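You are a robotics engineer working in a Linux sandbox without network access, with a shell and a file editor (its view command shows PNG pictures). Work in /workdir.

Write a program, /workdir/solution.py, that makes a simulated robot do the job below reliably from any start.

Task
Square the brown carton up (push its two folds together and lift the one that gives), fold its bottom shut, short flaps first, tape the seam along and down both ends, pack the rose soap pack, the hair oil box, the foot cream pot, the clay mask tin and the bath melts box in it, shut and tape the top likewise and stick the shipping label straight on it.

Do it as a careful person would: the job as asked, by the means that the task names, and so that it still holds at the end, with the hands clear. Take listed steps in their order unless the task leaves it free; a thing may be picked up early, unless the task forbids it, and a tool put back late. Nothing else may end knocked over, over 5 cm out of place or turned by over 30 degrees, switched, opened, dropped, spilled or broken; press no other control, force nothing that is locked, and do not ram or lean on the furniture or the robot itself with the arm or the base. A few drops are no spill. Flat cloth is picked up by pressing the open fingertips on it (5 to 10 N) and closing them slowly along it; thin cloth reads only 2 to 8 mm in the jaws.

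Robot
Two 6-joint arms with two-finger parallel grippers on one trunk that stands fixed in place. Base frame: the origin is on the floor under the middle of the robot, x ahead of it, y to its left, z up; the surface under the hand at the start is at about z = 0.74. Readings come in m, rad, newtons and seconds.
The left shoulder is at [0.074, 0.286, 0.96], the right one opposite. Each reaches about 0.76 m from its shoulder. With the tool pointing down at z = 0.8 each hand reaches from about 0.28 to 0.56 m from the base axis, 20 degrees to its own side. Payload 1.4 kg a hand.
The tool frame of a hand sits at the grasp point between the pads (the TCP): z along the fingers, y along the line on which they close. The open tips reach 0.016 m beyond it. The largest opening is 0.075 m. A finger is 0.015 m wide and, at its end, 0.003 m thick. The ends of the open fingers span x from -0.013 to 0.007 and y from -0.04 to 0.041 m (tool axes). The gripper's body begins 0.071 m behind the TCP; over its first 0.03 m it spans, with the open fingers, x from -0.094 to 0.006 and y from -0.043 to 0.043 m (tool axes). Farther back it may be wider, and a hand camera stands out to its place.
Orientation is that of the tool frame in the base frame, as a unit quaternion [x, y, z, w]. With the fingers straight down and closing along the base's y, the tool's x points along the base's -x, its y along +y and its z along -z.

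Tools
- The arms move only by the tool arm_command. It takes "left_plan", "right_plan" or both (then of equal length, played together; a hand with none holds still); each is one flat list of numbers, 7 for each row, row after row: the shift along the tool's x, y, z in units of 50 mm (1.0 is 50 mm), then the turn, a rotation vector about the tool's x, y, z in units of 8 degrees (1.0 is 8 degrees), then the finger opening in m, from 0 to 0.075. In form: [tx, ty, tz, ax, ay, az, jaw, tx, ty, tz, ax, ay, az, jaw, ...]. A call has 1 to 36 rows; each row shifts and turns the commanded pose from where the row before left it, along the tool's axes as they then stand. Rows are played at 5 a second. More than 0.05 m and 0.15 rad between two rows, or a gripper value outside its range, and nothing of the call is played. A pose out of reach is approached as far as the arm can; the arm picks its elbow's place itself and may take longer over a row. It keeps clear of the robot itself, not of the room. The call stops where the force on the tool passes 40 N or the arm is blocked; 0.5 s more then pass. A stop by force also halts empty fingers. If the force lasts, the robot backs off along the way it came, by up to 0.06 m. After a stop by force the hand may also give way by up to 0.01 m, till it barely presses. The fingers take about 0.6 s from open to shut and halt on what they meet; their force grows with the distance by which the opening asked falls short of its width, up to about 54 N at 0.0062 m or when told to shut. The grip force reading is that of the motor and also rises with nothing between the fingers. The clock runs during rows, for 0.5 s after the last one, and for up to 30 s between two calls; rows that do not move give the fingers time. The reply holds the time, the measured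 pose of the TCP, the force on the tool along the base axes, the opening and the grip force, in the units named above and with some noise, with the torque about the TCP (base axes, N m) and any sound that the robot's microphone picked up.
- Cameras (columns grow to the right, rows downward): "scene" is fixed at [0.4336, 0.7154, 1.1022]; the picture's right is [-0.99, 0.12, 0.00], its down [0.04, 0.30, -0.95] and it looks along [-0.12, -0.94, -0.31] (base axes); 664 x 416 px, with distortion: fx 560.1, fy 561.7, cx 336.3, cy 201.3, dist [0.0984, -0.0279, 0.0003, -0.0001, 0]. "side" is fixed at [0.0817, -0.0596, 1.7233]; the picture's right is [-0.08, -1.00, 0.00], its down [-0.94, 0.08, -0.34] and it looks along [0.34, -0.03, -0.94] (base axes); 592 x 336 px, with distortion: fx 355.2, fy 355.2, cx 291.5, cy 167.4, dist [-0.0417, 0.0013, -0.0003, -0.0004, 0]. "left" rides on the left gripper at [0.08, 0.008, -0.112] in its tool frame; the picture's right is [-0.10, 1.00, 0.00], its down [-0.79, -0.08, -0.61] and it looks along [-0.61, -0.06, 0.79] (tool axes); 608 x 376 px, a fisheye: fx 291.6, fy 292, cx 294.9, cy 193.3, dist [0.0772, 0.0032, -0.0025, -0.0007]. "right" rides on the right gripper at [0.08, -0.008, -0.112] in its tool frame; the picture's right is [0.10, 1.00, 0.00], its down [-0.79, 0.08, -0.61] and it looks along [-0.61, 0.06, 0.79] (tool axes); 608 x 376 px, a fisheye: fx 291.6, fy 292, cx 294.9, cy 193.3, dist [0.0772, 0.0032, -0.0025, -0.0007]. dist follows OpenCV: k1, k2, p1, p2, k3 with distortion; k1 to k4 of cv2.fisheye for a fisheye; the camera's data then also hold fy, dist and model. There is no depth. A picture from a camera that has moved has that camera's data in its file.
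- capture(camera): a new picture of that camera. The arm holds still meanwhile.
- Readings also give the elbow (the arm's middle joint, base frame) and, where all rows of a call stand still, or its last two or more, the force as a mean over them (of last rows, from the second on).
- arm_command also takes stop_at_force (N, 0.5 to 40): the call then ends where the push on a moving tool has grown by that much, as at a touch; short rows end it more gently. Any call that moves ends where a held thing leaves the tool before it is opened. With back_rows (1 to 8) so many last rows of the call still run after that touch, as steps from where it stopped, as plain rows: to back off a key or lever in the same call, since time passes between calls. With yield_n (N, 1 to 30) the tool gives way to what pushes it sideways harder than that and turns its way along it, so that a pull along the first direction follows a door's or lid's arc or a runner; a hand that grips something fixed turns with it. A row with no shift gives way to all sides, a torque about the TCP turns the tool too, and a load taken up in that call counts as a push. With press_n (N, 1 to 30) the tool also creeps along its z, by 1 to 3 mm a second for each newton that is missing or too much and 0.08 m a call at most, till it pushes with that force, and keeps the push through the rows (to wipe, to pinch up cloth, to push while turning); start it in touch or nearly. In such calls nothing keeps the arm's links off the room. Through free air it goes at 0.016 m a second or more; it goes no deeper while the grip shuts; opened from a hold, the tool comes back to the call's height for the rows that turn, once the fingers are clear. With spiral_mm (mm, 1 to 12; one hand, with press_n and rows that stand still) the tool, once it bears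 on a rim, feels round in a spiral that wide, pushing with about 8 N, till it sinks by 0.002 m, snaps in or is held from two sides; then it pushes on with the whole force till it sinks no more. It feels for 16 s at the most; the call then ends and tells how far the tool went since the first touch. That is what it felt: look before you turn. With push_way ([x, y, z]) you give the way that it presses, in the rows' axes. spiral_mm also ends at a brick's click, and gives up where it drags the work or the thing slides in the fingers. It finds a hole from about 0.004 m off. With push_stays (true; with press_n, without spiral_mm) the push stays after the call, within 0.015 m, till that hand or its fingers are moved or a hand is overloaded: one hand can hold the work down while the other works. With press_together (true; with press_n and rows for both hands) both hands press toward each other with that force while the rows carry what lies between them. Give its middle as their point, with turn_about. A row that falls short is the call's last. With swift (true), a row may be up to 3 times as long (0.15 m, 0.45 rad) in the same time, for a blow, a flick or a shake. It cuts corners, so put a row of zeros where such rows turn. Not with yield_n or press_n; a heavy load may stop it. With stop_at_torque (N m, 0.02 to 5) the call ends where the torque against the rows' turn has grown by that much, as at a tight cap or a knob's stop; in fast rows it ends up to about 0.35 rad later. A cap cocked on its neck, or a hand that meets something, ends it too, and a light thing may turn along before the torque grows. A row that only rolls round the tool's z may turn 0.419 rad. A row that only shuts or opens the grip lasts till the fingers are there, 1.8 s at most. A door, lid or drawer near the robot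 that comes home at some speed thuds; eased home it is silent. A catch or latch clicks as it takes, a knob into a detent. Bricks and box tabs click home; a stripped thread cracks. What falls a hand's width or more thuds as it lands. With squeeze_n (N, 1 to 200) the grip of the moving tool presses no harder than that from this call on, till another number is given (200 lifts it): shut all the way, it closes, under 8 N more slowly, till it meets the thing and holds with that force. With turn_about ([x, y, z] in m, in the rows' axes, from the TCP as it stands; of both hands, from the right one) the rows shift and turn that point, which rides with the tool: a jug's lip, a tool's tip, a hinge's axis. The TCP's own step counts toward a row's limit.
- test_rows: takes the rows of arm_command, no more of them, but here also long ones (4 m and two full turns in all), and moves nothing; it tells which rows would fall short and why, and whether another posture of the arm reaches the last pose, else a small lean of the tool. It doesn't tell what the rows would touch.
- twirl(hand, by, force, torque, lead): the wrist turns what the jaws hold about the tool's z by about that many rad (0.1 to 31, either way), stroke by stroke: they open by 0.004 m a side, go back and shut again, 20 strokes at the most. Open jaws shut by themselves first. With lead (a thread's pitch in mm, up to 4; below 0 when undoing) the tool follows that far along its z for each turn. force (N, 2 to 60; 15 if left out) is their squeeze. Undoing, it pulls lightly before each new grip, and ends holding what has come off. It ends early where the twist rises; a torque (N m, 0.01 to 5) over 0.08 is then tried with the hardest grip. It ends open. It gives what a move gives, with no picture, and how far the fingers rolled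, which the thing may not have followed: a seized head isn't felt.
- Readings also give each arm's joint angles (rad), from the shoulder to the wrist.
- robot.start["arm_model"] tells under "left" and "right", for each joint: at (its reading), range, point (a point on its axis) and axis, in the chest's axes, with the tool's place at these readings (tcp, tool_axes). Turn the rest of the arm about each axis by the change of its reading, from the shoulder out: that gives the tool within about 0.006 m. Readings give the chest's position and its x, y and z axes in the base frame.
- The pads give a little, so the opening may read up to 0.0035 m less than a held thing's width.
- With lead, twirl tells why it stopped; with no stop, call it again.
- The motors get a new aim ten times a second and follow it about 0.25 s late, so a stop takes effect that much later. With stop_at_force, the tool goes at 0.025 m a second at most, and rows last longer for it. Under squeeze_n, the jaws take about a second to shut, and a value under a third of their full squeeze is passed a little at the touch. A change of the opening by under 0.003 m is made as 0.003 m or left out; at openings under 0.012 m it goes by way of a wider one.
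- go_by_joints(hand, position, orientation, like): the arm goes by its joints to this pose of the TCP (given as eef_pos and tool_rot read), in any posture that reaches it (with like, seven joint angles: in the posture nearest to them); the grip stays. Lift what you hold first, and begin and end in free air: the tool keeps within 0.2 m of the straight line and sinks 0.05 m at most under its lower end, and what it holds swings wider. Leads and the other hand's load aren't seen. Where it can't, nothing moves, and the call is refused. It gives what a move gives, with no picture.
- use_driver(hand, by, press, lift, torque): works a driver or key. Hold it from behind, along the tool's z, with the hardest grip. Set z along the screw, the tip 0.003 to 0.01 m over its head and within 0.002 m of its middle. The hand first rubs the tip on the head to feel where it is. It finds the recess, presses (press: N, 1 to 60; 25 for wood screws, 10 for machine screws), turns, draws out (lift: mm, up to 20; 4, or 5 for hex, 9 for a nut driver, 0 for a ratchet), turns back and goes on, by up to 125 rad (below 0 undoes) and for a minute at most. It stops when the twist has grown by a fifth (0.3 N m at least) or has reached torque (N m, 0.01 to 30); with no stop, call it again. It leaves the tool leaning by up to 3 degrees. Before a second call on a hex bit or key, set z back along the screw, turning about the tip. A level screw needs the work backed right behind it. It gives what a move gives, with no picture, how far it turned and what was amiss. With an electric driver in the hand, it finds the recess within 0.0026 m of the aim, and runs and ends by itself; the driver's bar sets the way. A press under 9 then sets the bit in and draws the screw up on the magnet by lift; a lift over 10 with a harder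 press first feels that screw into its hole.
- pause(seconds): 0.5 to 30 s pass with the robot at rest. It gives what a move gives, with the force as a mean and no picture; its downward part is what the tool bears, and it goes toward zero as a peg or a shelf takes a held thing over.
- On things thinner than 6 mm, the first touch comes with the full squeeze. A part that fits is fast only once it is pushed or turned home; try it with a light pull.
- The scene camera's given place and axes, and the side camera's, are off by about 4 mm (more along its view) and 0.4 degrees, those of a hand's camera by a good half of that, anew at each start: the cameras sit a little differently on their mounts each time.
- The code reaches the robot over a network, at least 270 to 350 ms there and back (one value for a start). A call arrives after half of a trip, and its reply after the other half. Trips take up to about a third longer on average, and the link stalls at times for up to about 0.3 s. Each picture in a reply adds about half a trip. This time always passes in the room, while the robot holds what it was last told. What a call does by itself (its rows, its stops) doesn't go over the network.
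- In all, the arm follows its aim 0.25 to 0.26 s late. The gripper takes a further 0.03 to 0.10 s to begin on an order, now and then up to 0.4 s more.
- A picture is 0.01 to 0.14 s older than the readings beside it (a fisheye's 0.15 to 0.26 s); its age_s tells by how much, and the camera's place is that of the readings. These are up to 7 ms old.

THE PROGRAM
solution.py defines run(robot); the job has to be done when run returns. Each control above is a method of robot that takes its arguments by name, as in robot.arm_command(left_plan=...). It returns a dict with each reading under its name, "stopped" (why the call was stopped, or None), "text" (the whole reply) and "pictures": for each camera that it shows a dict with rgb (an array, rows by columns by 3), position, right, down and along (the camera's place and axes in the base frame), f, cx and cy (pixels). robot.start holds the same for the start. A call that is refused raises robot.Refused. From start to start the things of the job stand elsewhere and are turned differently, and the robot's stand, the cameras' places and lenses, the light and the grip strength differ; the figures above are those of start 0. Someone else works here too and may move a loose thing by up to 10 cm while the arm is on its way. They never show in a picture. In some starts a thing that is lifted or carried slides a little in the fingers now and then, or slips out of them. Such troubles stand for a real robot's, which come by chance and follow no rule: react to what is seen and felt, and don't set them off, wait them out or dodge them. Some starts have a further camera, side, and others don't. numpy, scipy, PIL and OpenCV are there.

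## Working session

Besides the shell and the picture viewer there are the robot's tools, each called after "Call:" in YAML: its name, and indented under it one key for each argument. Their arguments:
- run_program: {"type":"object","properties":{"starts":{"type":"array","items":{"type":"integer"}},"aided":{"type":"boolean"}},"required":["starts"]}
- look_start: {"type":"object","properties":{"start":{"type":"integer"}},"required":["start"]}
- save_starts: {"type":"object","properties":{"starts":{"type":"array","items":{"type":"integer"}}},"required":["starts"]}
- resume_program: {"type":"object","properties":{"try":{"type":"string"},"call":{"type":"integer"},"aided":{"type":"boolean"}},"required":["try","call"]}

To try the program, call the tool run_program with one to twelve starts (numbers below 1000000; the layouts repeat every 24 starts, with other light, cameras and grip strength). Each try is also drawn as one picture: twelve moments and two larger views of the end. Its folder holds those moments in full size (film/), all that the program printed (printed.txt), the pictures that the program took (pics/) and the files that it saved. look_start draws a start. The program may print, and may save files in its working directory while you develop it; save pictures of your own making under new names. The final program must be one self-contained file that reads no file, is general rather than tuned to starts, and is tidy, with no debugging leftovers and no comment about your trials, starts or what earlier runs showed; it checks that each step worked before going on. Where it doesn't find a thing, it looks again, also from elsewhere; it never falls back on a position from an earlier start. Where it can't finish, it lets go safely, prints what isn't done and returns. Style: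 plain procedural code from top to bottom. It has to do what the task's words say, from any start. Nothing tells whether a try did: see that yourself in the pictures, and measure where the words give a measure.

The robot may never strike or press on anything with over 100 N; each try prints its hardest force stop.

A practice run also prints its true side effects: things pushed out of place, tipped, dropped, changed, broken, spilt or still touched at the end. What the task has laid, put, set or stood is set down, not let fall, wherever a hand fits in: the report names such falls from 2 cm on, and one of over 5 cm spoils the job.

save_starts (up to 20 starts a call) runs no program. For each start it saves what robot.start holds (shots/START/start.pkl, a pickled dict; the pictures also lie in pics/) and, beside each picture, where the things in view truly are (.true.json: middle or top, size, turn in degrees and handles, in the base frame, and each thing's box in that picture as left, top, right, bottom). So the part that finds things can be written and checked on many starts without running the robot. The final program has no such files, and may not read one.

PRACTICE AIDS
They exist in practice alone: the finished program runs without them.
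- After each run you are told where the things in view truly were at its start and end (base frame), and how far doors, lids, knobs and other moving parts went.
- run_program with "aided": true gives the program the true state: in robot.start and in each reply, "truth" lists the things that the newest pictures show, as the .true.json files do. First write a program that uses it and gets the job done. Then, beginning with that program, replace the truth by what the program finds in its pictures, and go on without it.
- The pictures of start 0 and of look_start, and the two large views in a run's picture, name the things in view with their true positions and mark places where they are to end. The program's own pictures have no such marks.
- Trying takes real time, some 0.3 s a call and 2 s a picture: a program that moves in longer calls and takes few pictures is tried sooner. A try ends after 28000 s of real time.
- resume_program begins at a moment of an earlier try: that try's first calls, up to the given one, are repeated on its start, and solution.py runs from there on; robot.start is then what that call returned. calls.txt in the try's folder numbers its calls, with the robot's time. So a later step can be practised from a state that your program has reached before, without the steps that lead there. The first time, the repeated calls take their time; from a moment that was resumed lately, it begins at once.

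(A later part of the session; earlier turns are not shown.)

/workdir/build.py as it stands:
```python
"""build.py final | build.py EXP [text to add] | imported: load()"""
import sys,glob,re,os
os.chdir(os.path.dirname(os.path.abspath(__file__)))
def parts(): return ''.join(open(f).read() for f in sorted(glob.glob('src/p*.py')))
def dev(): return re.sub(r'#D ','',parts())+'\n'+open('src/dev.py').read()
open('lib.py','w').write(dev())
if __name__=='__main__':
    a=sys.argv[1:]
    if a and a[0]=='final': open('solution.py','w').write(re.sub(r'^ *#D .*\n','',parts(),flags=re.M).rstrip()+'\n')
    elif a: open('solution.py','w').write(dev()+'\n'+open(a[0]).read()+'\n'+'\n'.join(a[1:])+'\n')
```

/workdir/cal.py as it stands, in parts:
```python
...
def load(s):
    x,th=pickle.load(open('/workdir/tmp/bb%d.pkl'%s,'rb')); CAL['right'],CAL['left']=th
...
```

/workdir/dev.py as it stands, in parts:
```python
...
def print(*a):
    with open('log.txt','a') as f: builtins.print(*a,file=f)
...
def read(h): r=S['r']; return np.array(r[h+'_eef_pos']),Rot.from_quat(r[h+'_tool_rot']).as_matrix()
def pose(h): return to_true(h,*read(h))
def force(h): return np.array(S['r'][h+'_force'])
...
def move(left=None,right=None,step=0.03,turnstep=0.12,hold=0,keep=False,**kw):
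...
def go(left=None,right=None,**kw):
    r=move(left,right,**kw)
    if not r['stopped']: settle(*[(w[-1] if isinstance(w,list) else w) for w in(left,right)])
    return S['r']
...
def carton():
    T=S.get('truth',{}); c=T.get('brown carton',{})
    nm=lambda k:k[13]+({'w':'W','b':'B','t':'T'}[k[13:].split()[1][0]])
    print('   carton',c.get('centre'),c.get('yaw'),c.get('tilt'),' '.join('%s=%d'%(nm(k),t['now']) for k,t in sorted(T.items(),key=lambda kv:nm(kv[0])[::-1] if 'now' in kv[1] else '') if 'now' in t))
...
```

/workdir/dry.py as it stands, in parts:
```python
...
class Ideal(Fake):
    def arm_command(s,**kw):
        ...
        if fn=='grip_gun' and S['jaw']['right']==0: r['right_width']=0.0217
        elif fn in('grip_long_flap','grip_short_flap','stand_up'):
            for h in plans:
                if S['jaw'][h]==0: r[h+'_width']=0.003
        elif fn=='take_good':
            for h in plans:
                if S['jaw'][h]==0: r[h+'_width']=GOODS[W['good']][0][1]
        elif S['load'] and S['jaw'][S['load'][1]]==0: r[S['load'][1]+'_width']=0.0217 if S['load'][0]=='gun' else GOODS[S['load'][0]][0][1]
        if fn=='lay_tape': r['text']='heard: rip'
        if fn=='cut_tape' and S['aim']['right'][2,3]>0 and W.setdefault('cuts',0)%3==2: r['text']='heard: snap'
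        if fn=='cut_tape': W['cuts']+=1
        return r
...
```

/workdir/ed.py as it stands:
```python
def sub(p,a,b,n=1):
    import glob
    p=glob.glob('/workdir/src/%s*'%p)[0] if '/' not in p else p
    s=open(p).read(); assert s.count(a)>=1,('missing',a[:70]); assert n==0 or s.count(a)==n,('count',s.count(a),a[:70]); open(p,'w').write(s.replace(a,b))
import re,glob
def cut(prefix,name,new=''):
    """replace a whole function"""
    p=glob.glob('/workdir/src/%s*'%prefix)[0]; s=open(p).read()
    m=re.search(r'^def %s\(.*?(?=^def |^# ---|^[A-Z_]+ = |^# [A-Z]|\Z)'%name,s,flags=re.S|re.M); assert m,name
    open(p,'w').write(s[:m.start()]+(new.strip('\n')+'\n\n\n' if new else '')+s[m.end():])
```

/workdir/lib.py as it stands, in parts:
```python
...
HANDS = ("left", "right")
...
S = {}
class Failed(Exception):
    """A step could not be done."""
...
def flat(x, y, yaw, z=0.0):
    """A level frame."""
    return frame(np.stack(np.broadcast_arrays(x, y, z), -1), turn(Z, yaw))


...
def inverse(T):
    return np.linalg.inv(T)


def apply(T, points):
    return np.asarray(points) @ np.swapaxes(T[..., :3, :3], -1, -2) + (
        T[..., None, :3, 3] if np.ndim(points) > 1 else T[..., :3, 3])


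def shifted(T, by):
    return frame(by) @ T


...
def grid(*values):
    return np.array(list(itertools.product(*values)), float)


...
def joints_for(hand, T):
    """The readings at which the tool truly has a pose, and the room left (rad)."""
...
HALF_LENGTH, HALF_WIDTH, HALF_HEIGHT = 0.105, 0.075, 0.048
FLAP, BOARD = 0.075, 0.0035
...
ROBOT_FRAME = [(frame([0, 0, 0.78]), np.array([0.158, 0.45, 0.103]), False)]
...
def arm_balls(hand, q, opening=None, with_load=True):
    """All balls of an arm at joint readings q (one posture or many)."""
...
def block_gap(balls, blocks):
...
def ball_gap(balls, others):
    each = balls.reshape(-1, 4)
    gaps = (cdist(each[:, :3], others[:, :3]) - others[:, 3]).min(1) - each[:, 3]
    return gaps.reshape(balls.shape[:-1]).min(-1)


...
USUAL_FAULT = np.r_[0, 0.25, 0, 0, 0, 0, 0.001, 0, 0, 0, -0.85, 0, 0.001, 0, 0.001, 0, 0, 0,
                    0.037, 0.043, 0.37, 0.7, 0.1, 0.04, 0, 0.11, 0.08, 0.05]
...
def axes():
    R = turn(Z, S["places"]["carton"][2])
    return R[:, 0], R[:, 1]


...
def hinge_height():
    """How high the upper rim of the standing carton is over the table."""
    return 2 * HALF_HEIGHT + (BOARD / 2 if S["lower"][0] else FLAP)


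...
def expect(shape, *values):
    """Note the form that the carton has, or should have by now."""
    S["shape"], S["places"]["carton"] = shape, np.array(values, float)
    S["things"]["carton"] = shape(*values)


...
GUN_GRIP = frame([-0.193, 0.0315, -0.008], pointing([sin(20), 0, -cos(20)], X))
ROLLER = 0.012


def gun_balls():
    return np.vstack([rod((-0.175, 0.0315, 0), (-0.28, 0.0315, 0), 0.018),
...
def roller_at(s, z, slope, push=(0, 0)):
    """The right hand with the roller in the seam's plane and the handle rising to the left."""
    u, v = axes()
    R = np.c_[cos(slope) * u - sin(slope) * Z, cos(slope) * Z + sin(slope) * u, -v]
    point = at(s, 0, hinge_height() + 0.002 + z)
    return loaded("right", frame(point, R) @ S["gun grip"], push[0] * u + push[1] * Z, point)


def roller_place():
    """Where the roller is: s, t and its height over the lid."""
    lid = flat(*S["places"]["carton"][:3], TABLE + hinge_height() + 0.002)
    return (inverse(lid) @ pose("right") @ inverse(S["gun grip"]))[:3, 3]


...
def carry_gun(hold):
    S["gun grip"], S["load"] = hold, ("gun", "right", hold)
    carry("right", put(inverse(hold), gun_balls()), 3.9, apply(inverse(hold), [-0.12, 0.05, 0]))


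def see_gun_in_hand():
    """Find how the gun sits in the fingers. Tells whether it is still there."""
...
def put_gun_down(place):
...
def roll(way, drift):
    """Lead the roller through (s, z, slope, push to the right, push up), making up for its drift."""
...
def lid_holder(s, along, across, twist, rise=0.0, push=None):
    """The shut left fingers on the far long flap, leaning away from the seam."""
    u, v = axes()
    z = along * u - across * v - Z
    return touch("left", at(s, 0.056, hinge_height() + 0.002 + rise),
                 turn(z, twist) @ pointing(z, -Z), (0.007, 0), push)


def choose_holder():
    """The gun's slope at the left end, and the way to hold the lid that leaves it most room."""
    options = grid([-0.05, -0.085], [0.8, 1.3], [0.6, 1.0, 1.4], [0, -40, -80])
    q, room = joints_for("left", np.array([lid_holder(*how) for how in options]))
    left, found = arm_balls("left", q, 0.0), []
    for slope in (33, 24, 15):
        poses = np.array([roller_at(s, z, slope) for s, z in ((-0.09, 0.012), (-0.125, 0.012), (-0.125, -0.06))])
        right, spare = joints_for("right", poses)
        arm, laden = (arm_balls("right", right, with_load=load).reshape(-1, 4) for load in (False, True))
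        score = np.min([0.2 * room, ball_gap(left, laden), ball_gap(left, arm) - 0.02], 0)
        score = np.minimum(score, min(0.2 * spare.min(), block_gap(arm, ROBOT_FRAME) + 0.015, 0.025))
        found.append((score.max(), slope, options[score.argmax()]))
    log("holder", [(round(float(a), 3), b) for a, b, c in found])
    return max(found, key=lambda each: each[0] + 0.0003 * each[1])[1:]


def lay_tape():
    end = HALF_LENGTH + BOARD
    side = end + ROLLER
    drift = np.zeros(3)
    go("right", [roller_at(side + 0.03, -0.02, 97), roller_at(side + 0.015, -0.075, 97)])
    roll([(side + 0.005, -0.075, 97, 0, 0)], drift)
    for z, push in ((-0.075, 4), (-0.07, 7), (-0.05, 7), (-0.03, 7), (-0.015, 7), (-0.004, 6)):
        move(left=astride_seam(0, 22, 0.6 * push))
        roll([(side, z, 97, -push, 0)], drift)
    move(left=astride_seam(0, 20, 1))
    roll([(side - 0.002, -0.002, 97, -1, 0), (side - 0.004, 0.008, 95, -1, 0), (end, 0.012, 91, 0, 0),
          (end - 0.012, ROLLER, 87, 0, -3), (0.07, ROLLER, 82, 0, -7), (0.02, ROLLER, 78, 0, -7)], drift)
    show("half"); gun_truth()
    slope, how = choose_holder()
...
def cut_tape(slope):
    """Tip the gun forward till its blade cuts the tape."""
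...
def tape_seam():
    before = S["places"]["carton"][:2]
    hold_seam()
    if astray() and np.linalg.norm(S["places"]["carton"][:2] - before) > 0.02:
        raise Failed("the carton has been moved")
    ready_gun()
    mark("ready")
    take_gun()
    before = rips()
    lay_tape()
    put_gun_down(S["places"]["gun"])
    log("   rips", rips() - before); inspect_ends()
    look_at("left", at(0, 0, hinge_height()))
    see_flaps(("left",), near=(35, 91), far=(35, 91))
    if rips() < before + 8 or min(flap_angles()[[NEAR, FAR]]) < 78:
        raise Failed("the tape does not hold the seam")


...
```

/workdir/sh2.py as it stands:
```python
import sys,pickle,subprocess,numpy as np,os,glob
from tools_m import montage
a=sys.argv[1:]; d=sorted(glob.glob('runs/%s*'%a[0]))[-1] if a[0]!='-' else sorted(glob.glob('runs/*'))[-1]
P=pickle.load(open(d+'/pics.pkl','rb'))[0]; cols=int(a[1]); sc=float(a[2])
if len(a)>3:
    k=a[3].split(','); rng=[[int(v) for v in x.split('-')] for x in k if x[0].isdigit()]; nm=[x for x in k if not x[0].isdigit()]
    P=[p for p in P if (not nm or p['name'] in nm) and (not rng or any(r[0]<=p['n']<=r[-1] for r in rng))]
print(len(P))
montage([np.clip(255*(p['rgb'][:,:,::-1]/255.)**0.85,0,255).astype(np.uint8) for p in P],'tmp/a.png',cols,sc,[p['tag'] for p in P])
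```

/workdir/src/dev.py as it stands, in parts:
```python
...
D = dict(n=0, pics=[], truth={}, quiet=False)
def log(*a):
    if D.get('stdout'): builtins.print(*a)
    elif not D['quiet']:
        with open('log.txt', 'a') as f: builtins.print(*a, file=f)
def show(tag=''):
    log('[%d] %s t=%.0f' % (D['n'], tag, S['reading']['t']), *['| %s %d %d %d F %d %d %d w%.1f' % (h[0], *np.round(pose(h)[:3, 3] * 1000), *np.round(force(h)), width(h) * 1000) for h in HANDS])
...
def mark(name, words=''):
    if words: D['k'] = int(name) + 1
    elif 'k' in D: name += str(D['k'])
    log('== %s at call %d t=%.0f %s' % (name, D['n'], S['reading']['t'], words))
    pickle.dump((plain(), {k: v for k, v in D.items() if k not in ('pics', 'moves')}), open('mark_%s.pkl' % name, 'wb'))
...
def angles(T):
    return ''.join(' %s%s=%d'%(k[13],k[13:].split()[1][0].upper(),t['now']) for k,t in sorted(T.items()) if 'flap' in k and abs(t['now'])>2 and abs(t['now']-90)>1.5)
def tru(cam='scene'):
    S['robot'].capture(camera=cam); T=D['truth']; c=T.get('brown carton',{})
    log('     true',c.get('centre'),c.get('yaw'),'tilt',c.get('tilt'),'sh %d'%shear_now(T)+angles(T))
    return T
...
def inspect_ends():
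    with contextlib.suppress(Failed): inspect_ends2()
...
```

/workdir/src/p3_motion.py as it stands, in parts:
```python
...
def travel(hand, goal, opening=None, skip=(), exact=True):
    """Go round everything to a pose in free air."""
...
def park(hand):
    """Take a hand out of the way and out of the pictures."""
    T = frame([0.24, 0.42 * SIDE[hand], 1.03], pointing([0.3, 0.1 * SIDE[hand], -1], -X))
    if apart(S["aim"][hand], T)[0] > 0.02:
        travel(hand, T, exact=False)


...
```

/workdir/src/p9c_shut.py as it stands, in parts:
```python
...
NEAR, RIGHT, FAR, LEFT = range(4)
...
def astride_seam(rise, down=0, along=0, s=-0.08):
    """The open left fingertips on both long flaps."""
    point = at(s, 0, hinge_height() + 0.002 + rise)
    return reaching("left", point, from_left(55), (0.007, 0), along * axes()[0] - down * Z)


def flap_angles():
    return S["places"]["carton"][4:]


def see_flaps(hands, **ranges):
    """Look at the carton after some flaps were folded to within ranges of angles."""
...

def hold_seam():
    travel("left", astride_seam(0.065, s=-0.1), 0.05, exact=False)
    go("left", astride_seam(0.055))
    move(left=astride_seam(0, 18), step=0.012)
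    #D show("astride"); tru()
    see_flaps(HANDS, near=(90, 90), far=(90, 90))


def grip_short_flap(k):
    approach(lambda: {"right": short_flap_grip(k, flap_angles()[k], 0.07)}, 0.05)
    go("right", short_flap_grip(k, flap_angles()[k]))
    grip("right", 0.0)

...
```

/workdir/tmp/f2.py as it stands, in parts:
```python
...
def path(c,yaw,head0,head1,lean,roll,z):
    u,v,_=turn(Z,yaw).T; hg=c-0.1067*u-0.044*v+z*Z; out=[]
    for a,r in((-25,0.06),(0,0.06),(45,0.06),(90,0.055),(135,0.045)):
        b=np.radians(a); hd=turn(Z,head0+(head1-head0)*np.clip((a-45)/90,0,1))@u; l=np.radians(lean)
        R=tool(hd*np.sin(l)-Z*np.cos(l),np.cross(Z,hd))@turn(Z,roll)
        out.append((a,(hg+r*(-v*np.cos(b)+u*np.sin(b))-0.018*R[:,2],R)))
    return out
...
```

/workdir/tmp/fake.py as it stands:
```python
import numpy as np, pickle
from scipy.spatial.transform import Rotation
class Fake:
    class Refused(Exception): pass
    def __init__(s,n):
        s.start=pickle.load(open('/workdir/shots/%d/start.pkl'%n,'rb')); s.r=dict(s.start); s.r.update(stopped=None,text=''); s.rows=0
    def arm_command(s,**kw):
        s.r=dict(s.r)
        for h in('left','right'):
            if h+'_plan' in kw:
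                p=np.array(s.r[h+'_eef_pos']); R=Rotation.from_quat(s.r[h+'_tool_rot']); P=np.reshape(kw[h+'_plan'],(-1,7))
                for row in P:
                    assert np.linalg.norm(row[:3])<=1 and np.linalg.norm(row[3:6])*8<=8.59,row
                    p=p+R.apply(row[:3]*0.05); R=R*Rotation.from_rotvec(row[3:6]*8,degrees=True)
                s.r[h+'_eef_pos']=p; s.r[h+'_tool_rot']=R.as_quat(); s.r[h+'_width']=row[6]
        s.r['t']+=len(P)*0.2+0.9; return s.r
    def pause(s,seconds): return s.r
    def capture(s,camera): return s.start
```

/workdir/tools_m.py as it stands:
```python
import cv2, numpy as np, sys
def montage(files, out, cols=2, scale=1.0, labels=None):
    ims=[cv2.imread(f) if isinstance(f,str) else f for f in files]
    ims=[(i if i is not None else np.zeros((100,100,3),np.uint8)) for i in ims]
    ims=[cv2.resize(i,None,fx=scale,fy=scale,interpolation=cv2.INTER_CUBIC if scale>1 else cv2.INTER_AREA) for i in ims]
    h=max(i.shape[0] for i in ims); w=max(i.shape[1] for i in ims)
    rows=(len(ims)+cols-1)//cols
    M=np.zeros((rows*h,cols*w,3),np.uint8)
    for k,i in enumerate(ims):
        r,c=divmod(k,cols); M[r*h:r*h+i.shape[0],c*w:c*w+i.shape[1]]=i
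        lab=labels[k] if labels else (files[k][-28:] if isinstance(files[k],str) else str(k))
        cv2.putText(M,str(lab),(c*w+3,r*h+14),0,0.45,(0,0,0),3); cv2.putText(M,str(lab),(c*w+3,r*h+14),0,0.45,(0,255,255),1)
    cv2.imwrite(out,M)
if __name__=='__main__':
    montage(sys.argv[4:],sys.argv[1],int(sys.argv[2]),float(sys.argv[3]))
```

```bash
cd /workdir; cat > tmp/fr.py <<'EOF'
import sys; sys.path.insert(0,'/workdir')
from off import *
M=pickle.load(open(glob.glob('runs/%s*'%sys.argv[1])[0]+'/moves.pkl','rb')); last={}
for n,h,p,trim,q,w,want in M:
    if h in last and h=='right':
        print(n,h[0],'moved',np.degrees(q-last[h]).round(1),'lag',np.degrees(p[-1]+trim-q).round(2))
    last[h]=q
EOF
python3 tmp/fr.py 102 | cut -c1-130; python3 sh2.py 095_start21 3 0.8 left,right,scene,705-716
```

```text
331 r moved [ 3.   2.8 -3.9  3.7  3.1 -1.3] lag [ 0.33 -0.15 -0.04  1.3   1.31  0.22]
332 r moved [-0.1 -1.3  0.   1.4  0.1 -0.3] lag [ 0.26 -0.67  0.51  0.95  1.09  0.27]
333 r moved [-0.1 -0.8  0.4  0.4 -0.1 -0.1] lag [ 0.19 -0.74  0.61  0.83  1.04  0.16]
334 r moved [-0.1  0.6  4.3 -3.7  0.2  0.1] lag [ 0.25  0.    0.51 -0.91  0.85  0.05]
335 r moved [ 0.   1.1 -0.2 -0.8  0.   0. ] lag [ 0.22 -0.07  0.13 -0.51  0.82  0.  ]
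337 r moved [-0.7 -0.1  0.3  0.5  0.3 -1.9] lag [ 0.18 -0.52  1.02 -0.87  1.28 -1.07]
340 r moved [-0.4  1.4  2.2 -4.   0.  -0.1] lag [ 0.24 -0.16  0.99 -1.23  0.98 -1.37]
343 r moved [-0.1  1.3  2.2 -4.6  0.2 -0.9] lag [ 0.08  0.04  0.45  0.69  1.25 -1.83]
346 r moved [-0.2  1.2  1.4 -3.  -0.1 -0.4] lag [ 0.11  0.22  0.48  1.52  2.03 -2.54]
349 r moved [ 0.1  1.5  1.1 -2.4  0.1 -0.4] lag [ 0.04  0.18  0.8   1.92  2.69 -3.14]
352 r moved [-2.7 -6.1  1.4  2.9 -3.9  3.8] lag [-0.01 -0.72  0.9   4.2   2.28 -2.21]
355 r moved [-2.5 -6.4  1.3  4.4 -4.1  4.3] lag [-0.14 -0.68  0.8   4.28  2.38 -2.79]
358 r moved [-3.3 -5.9  1.1  3.2 -4.8  3.8] lag [-0.32 -0.77  0.71  4.63  2.32 -3.55]
361 r moved [10.4 19.5 -6.  -6.6 12.  -6.2] lag [ 0.32  0.23  0.16 -1.46  1.67 -0.81]
362 r moved [ 0.   0.  -0.8 -0.2  0.4 -0.6] lag [ 0.13 -0.51  0.28 -0.08  1.15 -0.51]
363 r moved [-0.1 -1.  -0.4  1.2 -0.  -0.1] lag [ 0.16 -0.61  0.42 -0.05  1.1  -0.5 ]
367 r moved [ 1.4  2.8 -8.6  6.6  0.8  0.8] lag [0.29 0.18 0.02 0.95 1.57 1.06]
368 r moved [ 0.4  0.3 -0.3  1.6  1.3  0.4] lag [0.44 0.12 0.06 1.42 2.33 1.27]
369 r moved [ 0. -0. -0.  0.  0.  0.] lag [0.66 0.16 0.04 2.16 3.34 1.56]
370 r moved [-0.  0. -0.  0. -0. -0.] lag [ 1.87  1.15 -6.67  9.84  4.31  3.66]
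371 r moved [ 0. -0. -0.  0.  0.  0.] lag [  2.22   1.68 -12.62  15.15   2.82   3.85]
372 r moved [-0.  0. -0.  0. -0. -0.] lag [  2.56   1.96 -16.6   19.48   3.08   4.51]
373 r moved [0. 0. 0. 0. 0. 0.] lag [  2.51   1.45 -19.39  22.68   3.04   4.41]
374 r moved [-0.  0. -0.  0. -0. -0.] lag [  2.46   1.12 -22.35  25.89   3.01   4.32]
375 r moved [0. 0. 0. 0. 0. 0.] lag [  2.41   0.98 -25.57  29.15   2.97   4.22]
5
```

View /workdir/tmp/a.png

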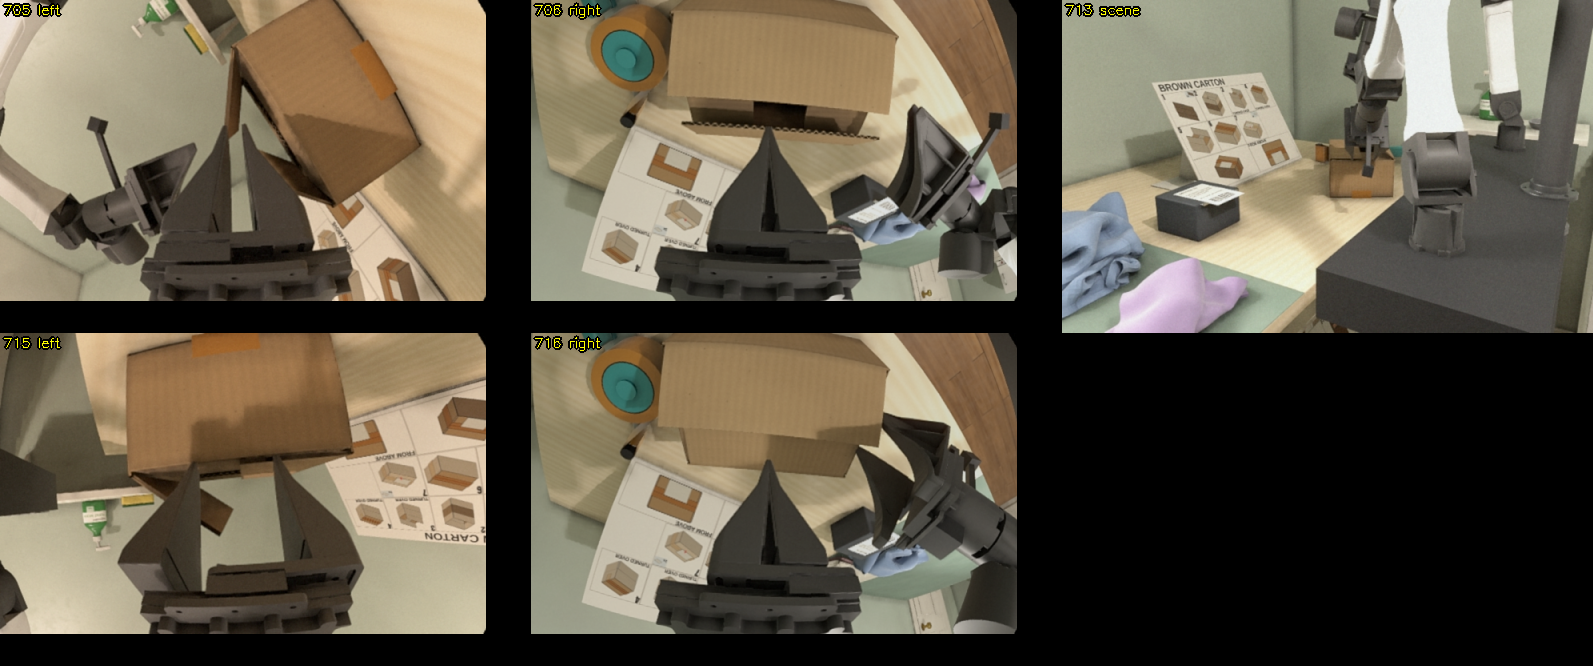

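```bash
cd /workdir; python3 build.py >/dev/null; cat > tmp/t8.py <<'EOF'
import sys; sys.path.insert(0,'/workdir')
from off import *
s,_=pickle.load(open('runs/095_start21/mark_ready5.pkl','rb')); S.clear(); S.update(s); S['shape']=standing; del S['things']['gun']; carry_gun(GUN_GRIP); S['fault'].update(left=USUAL_FAULT,right=USUAL_FAULT); S['jaw']['right']=0.02
low0=S['lower']
for low in (low0,[90]*4):
  S['lower']=low
  for pl in ([0.35,-0.17,-58],[0.37,-0.165,-52],[0.40,-0.16,-52],[0.37,-0.21,-56],[0.41,-0.2,-61],[0.43,-0.235,-58],[0.47,-0.18,-58],[0.38,-0.14,-64]):
    expect(standing,*pl,90,90,90,90,90); out=''
    for tw in ([0,-25,-50],[0,-40,-80],[25,50]):
        options=grid([-0.02,-0.05,-0.085],[0.4,0.8,1.3],[0.6,1.0,1.4],tw)
        q,room=joints_for('left',np.array([lid_holder(*h) for h in options])); left=arm_balls('left',q,0.0)
        def sc(P):
            r,sp=joints_for('right',np.array([roller_at(*p) for p in P])); arm,laden=(arm_balls('right',r,with_load=l).reshape(-1,4) for l in (False,True))
            return np.min([0.2*room,ball_gap(left,laden),ball_gap(left,arm)-0.02],0),min(0.2*sp.min(),block_gap(arm,ROBOT_FRAME)+0.015)
        a,ra=sc([(-0.085,0.012,33),(-0.125,0.012,33),(-0.125,-0.05,33)]); b,rb=sc([(-0.115,-0.048,54)])
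        c=np.minimum(a,b); k=c.argmax(); out+=' | %.0f %.0f %s'%(a.max()*1000,c[k]*1000,options[k])
    print(hinge_height().__round__(3),pl,'r %.0f %.0f'%(ra*1000,rb*1000),out.replace('  ',' ').replace('  ',' '))
EOF
python3 tmp/t8.py
```

```text
0.171 [0.35, -0.17, -58] r 44 44  | 25 25 [ -0.085 1.3  1. -50. ] | 27 27 [ -0.085 1.3  1.4 -80. ] | 11 11 [-0.085 0.8 1.4 25. ]
0.171 [0.37, -0.165, -52] r 44 44  | 38 38 [ -0.02 1.3 1. -50. ] | 40 40 [ -0.05 0.8 1.4 -80. ] | 21 18 [-0.02 0.8 1.4 25. ]
0.171 [0.4, -0.16, -52] r 44 44  | 35 35 [ -0.05 1.3 1. -50. ] | 34 34 [ -0.05 1.3 1. -40. ] | 16 16 [-0.02 0.8 1.4 25. ]
0.171 [0.37, -0.21, -56] r 44 44  | 38 38 [ -0.05 1.3 1.4 -50. ] | 40 40 [ -0.05 1.3 1.4 -80. ] | 21 18 [-0.02 0.8 1.4 25. ]
0.171 [0.41, -0.2, -61] r 44 44  | 13 13 [ -0.085 1.3  1. -50. ] | 15 15 [ -0.085 1.3  1. -80. ] | 3 3 [-0.085 1.3 1.4 25. ]
0.171 [0.43, -0.235, -58] r 44 44  | 25 25 [ -0.085 1.3  1. -50. ] | 24 24 [ -0.085 1.3  1.4 -40. ] | 11 11 [-0.085 0.8 1.4 25. ]
0.171 [0.47, -0.18, -58] r 44 44  | -2 -2 [ -0.085 1.3  1. -50. ] | -2 -2 [ -0.085 1.3  1. -40. ] | -3 -3 [-0.085 1.3 1.4 50. ]
0.171 [0.38, -0.14, -64] r 44 44  | -16 -16 [ -0.085 1.3  1. -50. ] | -12 -12 [ -0.085 1.3  0.6 -80. ] | -16 -16 [-0.085 1.3 1.4 25. ]
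0.098 [0.35, -0.17, -58] r 10 44  | 35 35 [ -0.05 1.3 1. -50. ] | 34 34 [ -0.05 1.3 1. -40. ] | 21 18 [-0.02 0.8 1.4 25. ]
0.098 [0.37, -0.165, -52] r 10 44  | 50 49 [ -0.02 1.3 1.4 -25. ] | 49 49 [ -0.02 1.3 1.4 -40. ] | 21 18 [-0.02 0.8 1.4 25. ]
0.098 [0.4, -0.16, -52] r 10 44  | 41 41 [ -0.02 1.3 1. -50. ] | 41 41 [ -0.02 1.3 1. -40. ] | 21 18 [-0.02 0.8 1.4 25. ]
0.098 [0.37, -0.21, -56] r 10 44  | 47 47 [ -0.02 1.3 1.4 -50. ] | 48 48 [ -0.02 1.3 1.4 -40. ] | 21 18 [-0.02 0.8 1.4 25. ]
0.098 [0.41, -0.2, -61] r 20 44  | 22 22 [ -0.085 1.3  1. -50. ] | 20 20 [ -0.085 1.3  1.4 -80. ] | 11 11 [-0.085 0.8 1.4 25. ]
0.098 [0.43, -0.235, -58] r 31 44  | 26 26 [ -0.05 1.3 1. -50. ] | 27 27 [ -0.085 1.3  1.4 -80. ] | 11 11 [-0.085 0.8 1.4 25. ]
0.098 [0.47, -0.18, -58] r 44 44  | 8 8 [ -0.085 1.3  1. -50. ] | 15 15 [ -0.085 1.3  1. -80. ] | 3 3 [-0.085 1.3 1.4 25. ]
0.098 [0.38, -0.14, -64] r 10 44  | 7 7 [ -0.085 1.3  1. -25. ] | 4 4 [ -0.085 1.3  1. -40. ] | 3 3 [-0.085 1.3 1.4 25. ]
```

```bash
cd /workdir; python3 - <<'EOF'
from ed import sub,cut
sub('p9d_','ROLLER = 0.012\n','ROLLER = 0.012\nAT_WALL = HALF_LENGTH + BOARD + ROLLER\nJOINT_LAG = np.radians([0.2, 0.3, 0.25, 0.9, 0.9, 0.3])\n')
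cut('p9d_','roll','''def roll(way, drift, holder=None, aside=0.0):
    """Lead the roller through (s, z, slope, push to the right, push up), making up for its drift.

    holder gives the left hand's pose for a push to the right that it has to answer."""
    for s, z, slope, *push in way:
        for _ in range(3):
            T = flat(0, 0, S["places"]["carton"][2])
            goal = shifted(roller_at(s, z, slope, push), apply(T, drift + aside * Y))
            before, after = joints_for("right", np.array([S["aim"]["right"], goal]))[0]
            S["trim"]["right"] = (S["trim"]["right"] + 2 * (after - before)).clip(-JOINT_LAG, JOINT_LAG)
            done = move(holder and holder(push[0]), goal, step=0.008)
            miss = ([s, aside, z] - roller_place()) * [push[0] == 0, 1, push[1] == 0]
            drift[:] = np.clip(drift + 0.6 * done * miss.clip(-0.01, 0.01), -0.015, 0.015)
            #D log("   [%d] roll" % D["n"], int(s * 1000), int(z * 1000), int(slope), "at", *np.round(1000 * roller_place()).astype(int), "dr", *np.round(1000 * drift).astype(int), "F", *np.round(force("right") @ T[:3, :3]).astype(int), "r", heard("rip"))
            if any(push) or np.abs(miss).max() < 0.004:
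                break
''')
cut('p9d_','rips','''def roll_on_wall(way, spots, drift, holder, aside=0.0):
    """Press the roller on the right (way 1) or left (-1) wall at (z, slope, push), where it meets it."""
    for z, slope, push in spots:
        s = way * np.clip(way * roller_place()[0], AT_WALL - 0.015, AT_WALL + 0.004)
        roll([(s, z, slope, -way * push, 0)], drift, holder, aside)


def heard(sound):
    """How often a sound has been heard. Tape rips off the roll as it sticks, and snaps as it is cut."""
    return "".join(S["heard"]).count(sound)


def tape_leg():
    """How far down the end walls the roller goes: not as far as the tape of the other seam."""
    return 0.044 if S["lower"][0] else 0.056
''')
cut('p9d_','choose_holder','''def choose_holder():
    """The gun's slope at the left end, and the way to hold the lid that leaves it most room."""
    options = grid([-0.02, -0.05, -0.085], [0.8, 1.3], [0.6, 1.0, 1.4], [0, -25, -50])
    q, room = joints_for("left", np.array([lid_holder(*how) for how in options]))
    left, found = arm_balls("left", q, 0.0), []
    for slope in (33, 24, 15):
        poses = np.array([roller_at(s, z, slope) for s, z in ((-0.085, 0.012), (-0.125, 0.012), (-0.125, -0.05))]
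                         + [roller_at(-0.115, -0.05, 54)])
        right, spare = joints_for("right", poses)
        arm, laden = (arm_balls("right", right, with_load=load).reshape(-1, 4) for load in (False, True))
        score = np.min([0.2 * room, ball_gap(left, laden), ball_gap(left, arm) - 0.02], 0)
        score = np.minimum(score, min(0.2 * spare.min(), block_gap(arm, ROBOT_FRAME) + 0.015, 0.025))
        found.append((score.max(), slope, options[score.argmax()]))
    #D log("holder", [(round(float(a), 3), b, c) for a, b, c in found])
    return max(found, key=lambda each: each[0] + 0.0003 * each[1])[1:]


def hold_lid(how):
    """Press on the lid without swaying the carton. Gives the holder for roll."""
    u, v = axes()
    travel("left", lid_holder(*how, 0.03), 0.0, exact=False)
    go("left", lid_holder(*how, 0.008))
    tip, shift = [0.007, 0, 0.016], 0.0
    for push in (6, 14, 14):
        move(left=shifted(lid_holder(*how, 0, -push * Z), shift * v), step=0.01)
        shift += 0.8 * (apply(lid_holder(*how), tip) - apply(pose("left"), tip)) @ v
        #D show("held %.1f" % (1000 * shift)); wall_truth()
    return lambda push: shifted(lid_holder(*how, 0, -14 * Z - 0.6 * push * u), shift * v)
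''')
cut('p9d_','lay_tape','''def tape_right_wall(drift):
    """Start the tape low on the right wall and roll it up and over the edge."""
    def holder(push):
        return astride_seam(0, 18, -0.6 * push)

    low, before = -tape_leg(), heard("rip")
    go("right", [roller_at(AT_WALL + 0.03, -0.02, 97), roller_at(AT_WALL + 0.015, low, 97)])
    for aside, push in ((0, 6), (0.007, 8), (-0.007, 8)):
        roll([(AT_WALL + 0.008, low, 97, 0, 0), (AT_WALL + 0.002, low, 97, 0, 0)], drift, holder, aside)
        roll_on_wall(1, [(low, 97, 3)] + [(z, 97, push) for z in np.linspace(low, -0.008, 5)], drift, holder, aside)
        if heard("rip") > before:
            roll_on_wall(1, [(0.002, 96, 3)], drift, holder)
            roll([(AT_WALL - 0.004, 0.013, 94, 0, 0), (AT_WALL - 0.014, 0.015, 92, 0, 0)], drift, holder)
            return
        roll([(AT_WALL + 0.008, -0.008, 97, 0, 0)], drift, holder)
    move(right=roller_at(AT_WALL + 0.03, 0.03, 90))
    raise Failed("the tape does not stick")


def tape_left_wall(slope, drift, holder):
    """Roll the tape over the left edge and down the wall. Tells whether it has stuck there."""
    low = -tape_leg()
    roll([(s, ROLLER, slope, 0, -push) for s, push in ((-0.092, 6), (-0.1, 5))], drift, holder)
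    roll([(-AT_WALL - 0.004, 0.01, slope, 0, 0), (-AT_WALL - 0.004, -0.014, slope, 0, 0)], drift, holder)
    roll_on_wall(-1, [(-0.014, slope, 3), (-0.014, slope, 6), (-0.022, slope, 6)], drift, holder)
    before = heard("rip")
    roll_on_wall(-1, [(z, slope, 6) for z in np.linspace(-0.03, low, 3)], drift, holder)
    for aside in (-0.008, 0.008):
        if heard("rip") == before:
            roll([(-AT_WALL - 0.004, low + 0.016, slope, 0, 0)], drift, holder, aside)
            roll_on_wall(-1, [(low + rise, slope, 8) for rise in (0.016, 0.008, -0.003)], drift, holder, aside)
    return heard("rip") > before


def lay_tape():
    """Lay one strip from the right wall to the left one and cut it. Tells whether all of it has stuck."""
    def along_lid(first, last, steps, slopes):
        roll([(s, ROLLER, np.interp(s, (last, first), slopes[::-1]), 0, -6)
              for s in np.linspace(first, last, steps)], drift)

    drift = np.zeros(3)
    tape_right_wall(drift)
    cuts, rips = heard("snap"), heard("rip")
    along_lid(0.1, 0.02, 7, (90, 78))
    #D show("half"); wall_truth()
    slope, how = choose_holder()
    move(left=[astride_seam(0.01), astride_seam(0.04, s=-0.095)])
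    park("left")
    along_lid(0.01, -0.085, 11, (74, slope))
    whole = heard("snap") == cuts and heard("rip") >= rips + 5
    #D mark("end"); wall_truth()
    holder = hold_lid(how)
    whole &= tape_left_wall(slope, drift, holder)
    cut_tape(drift, holder)
    S["jaw"]["left"] = 0.01
    move(left=[lid_holder(*how, 0.005), shifted(lid_holder(*how, 0.02), -0.03 * lid_holder(*how)[:3, 2])])
    park("left")
    move(right=[roller_at(-AT_WALL - 0.014, 0.0, 45), roller_at(-AT_WALL - 0.005, 0.1, 60)], step=0.012)
    return whole
''')
cut('p9d_','cut_tape','''def cut_tape(drift, holder):
    """Tip the gun forward till its blade cuts the tape, and take it off the wall."""
    before = heard("snap")
    for slope in (36, 44, 50, 55, 60, 65):
        if heard("snap") == before:
            roll_on_wall(-1, [(0.004 - tape_leg(), slope, 4)], drift, holder)
    #D wall_truth()
    roll([(-AT_WALL - 0.012, 0.01 - tape_leg(), 45, 0, 0)], drift, holder)
''')
sub('p9d_','''    before = rips()
    lay_tape()
    put_gun_down(S["places"]["gun"])
    #D log("   rips", rips() - before); inspect_ends()
''','''    whole = lay_tape()
    see_gun_in_hand()
    put_gun_down(S["places"]["gun"])
    #D log("   whole", whole); inspect_ends()
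''')
sub('p9d_','if rips() < before + 8 or min','if not whole or min')
cut('p9c_','hold_seam','''def hold_seam():
    for _ in range(2):
        travel("left", astride_seam(0.07, s=-0.1), 0.07, exact=False)
        go("left", astride_seam(0.062))
        move(left=astride_seam(0, 18), step=0.012)
        #D show("astride"); tru()
        see_flaps(HANDS, near=(43, 91), far=(43, 91))
        if min(flap_angles()[[NEAR, FAR]]) > 75:
            return
        move(left=[astride_seam(0.01), astride_seam(0.07)])
    raise Failed("the long flaps do not stay down")
''')
s=open('src/dev.py').read()
s+='''def wall_truth():
    S['robot'].capture(camera='scene'); T=D['truth']; C=inverse(flat(*S['places']['carton'][:3]))
    log('     true', *[(k[13:18], *[int(x) for x in np.round(1000*apply(C,T[k]['centre']))[:2]]) for k in ('brown carton left wall','brown carton right wall','brown carton back wall','brown carton') if k in T][:2], angles(T))
'''
open('src/dev.py','w').write(s)
EOF
grep -n "def see_flaps" -A9 src/p9c_shut.py | head -3; grep -n "heard\|rip" dry.py tmp/fake.py | head; python3 build.py; OMP_NUM_THREADS=1 python3 dry.py 21 2>&1 | tail -12
```

```text
78:def see_flaps(hands, **ranges):
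79-    """Look at the carton after some flaps were folded to within ranges of angles."""
80-    values = S["places"]["carton"].copy()
dry.py:11:    names=[n for n in names if n not in('f','play','move','go','slide','settle','feel','travel','grip','both','bend','roll','approach','park','<listcomp>','arm_command')]
dry.py:33:        if fn=='grip_gun' and S['jaw']['right']==0: r['right_width']=0.0217
dry.py:34:        elif fn in('grip_long_flap','grip_short_flap','stand_up'):
dry.py:41:        if fn=='lay_tape': r['text']='heard: rip'
dry.py:42:        if fn=='cut_tape' and S['aim']['right'][2,3]>0 and W.setdefault('cuts',0)%3==2: r['text']='heard: snap'
21 t=209 FAILED at tape the bottom: the long flaps do not stay down [tape_seam hold_seam] | crack_open l:mask0; fold_short_flaps arms9; crease_short_flaps arms14
```

```bash
cd /workdir; sed -n 1,90p dry.py
```

```text
"""dry.py [layouts]: the whole job with an ideal robot and no vision; prints the tight spots"""
import sys; sys.path.insert(0,'/workdir')
from off import *
import traceback, multiprocessing as mp
KNOWN={0:(.553,-.526,19),3:(.557,-.452,16),17:(.488,-.661,9),20:(.634,-.525,1),22:(.682,-.607,20)}
OFF={0:(.196,-.66),17:(.144,-.76),20:(.292,-.61),22:(.292,-.76),23:(.292,-.76)}
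W={}
def where():
    f=sys._getframe(2); names=[]
    while f: names.append(f.f_code.co_name); f=f.f_back
    names=[n for n in names if n not in('f','play','move','go','slide','settle','feel','travel','grip','both','bend','roll','approach','park','<listcomp>','arm_command')]
    return names[0]
class Ideal(Fake):
    def arm_command(s,**kw):
        plans={h:np.reshape(kw[h+'_plan'],(-1,7)) for h in HANDS if h+'_plan' in kw}; n=len(next(iter(plans.values()))); fn=where(); Q={}
        for h in HANDS:
            T=frame(s.r[h+'_eef_pos'],Rotation.from_quat(s.r[h+'_tool_rot']).as_matrix()); Ts=[]
            for k in range(n):
                if h in plans: T=T@nudge(np.r_[plans[h][k,:3]*0.05,plans[h][k,3:6]*8])
                Ts.append(T)
            Q[h]=solve_arm(h,np.array(Ts))
        B={h:arm_balls(h,Q[h][0],with_load=False) for h in HANDS}
        def put_(kind,v,limit):
            if v<limit: W[fn,kind]=min(W.get((fn,kind),9),v)
        put_('arms',min(ball_gap(B['left'][k],B['right'][k]) for k in range(n)),0.025)
        for h in plans:
            put_(h[0]+'spare',Q[h][1].min(),0.011); put_(h[0]+'frame',block_gap(B[h],ROBOT_FRAME).min(),0.0); put_(h[0]+'room',block_gap(B[h],S['room']).min(),0.0)
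            L=arm_balls(h,Q[h][0]); put_(h[0]+'table',(L[...,2]-L[...,3]).min()-TABLE,-0.03)
            for name,bl in S['things'].items():
                if name!='carton' and not (name=='gun' and 'gun' in fn) and not (name in GOODS and fn.endswith('_good') and np.linalg.norm(S['places'][name][:2]-pose(h)[:2,3])<0.13 and name==W.get('good')) and not(name=='label' and 'label' in fn): put_(h[0]+':'+name.split()[-2 if name in GOODS else 0],block_gap(L,bl).min(),0.002)
        r=Fake.arm_command(s,**kw); r['text']=''
        for h in HANDS: r[h+'_force']=[0,0,20]
        if fn=='grip_gun' and S['jaw']['right']==0: r['right_width']=0.0217
        elif fn in('grip_long_flap','grip_short_flap','stand_up'):
            for h in plans:
                if S['jaw'][h]==0: r[h+'_width']=0.003
        elif fn=='take_good':
            for h in plans:
                if S['jaw'][h]==0: r[h+'_width']=GOODS[W['good']][0][1]
        elif S['load'] and S['jaw'][S['load'][1]]==0: r[S['load'][1]+'_width']=0.0217 if S['load'][0]=='gun' else GOODS[S['load'][0]][0][1]
        if fn=='lay_tape': r['text']='heard: rip'
        if fn=='cut_tape' and S['aim']['right'][2,3]>0 and W.setdefault('cuts',0)%3==2: r['text']='heard: snap'
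        if fn=='cut_tape': W['cuts']+=1
        return r
def one(n):
    W.clear(); W['n']=n; D['stdout']=0; D['quiet']=1; D['n']=0
    T=model.truth(n); c=T['brown carton']; x,y=c['centre'][:2]
    cl=T.get('purple face cloth'); edge,side=OFF.get(n) or ((cl['centre'][0]-0.108,cl['centre'][1]-1.045) if cl else (round((x-0.025)/0.05)*0.05+0.025-0.18,round((y+0.005)/0.05)*0.05-0.51))
    def survey_():
        S['edge']=edge; S['room']=[block((-0.5,1.2),(-1.2,side-0.015),(0,1.05))]
        for k in GOODS: remember(k,np.r_[T[k]['centre'][:2],T[k]['yaw']])
        l=T['shipping label']; remember('label',np.r_[l['centre'][:2],wrap(l['yaw']+(90 if l['size'][0]<l['size'][1] else 0),180)])
        remember('gun',np.array(KNOWN.get(n,(edge+0.36,side+0.108,11)))); remember('card',np.array([max(edge+0.45,T['bath melts box']['centre'][0]+0.07),y-0.03,0])); S['lower']=(0,)*4; expect(flat_carton,x,y,c['yaw'])
        for h in HANDS: park(h)
    def see_carton_(*hands,scan=()):
        v=S['places']['carton'].copy(); fn=where()
        if scan and scan[0][0]==3: v[3]=18 if v[3]<30 else 90
        for k,ch in scan:
            if k>3 and len(ch)>3: v[k]={'bend_short_flap':27,'crease_short_flaps':68,'fold_long_flaps':50,'tape_seam':90}.get(sys._getframe(2).f_code.co_name,v[k])
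        expect(S['shape'],*v); return False
    def see_thing_(name,*hands): W['good']=name; return False
    def fell(name): W['good']=name; return False
    shows=iter([False,True]*3)
    nothing=lambda *a,**k: None
    lib.__dict__.update(see_carton=see_carton_,see_thing=see_thing_,see_gun_in_hand=lambda:True,label_shows=lambda *a:next(shows),snap=nothing,snaps=nothing,tru=lambda *a:{},mark=nothing,gun_truth=nothing,inspect_ends=nothing,good_truth=nothing,label_truth=nothing,fell_in=fell)
    if hasattr(lib,'DRY'): lib.DRY()
    begin(Ideal(n)); out=''
    try:
        survey_()
        for k,(words,step,*what) in enumerate(JOB[1:]): step(*what)
    except Failed as e: out='FAILED at %s: %s [%s]'%(words,e,' '.join(f.name for f in traceback.extract_tb(e.__traceback__)[1:]))
    except Exception: out=traceback.format_exc()[-700:]
    by={}
    for key,v in W.items():
        if isinstance(key,tuple): by.setdefault(key[0],[]).append('%s%d'%(key[1],round(v*1000)))
    return '%d t=%d %s | '%(n,S['reading']['t'],out)+'; '.join('%s %s'%(k,' '.join(v)) for k,v in by.items())
if __name__=='__main__':
    with mp.Pool(2) as p:
        for line in p.imap(one,[int(a) for a in sys.argv[1:]] or range(24)): print(line,flush=True)
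```

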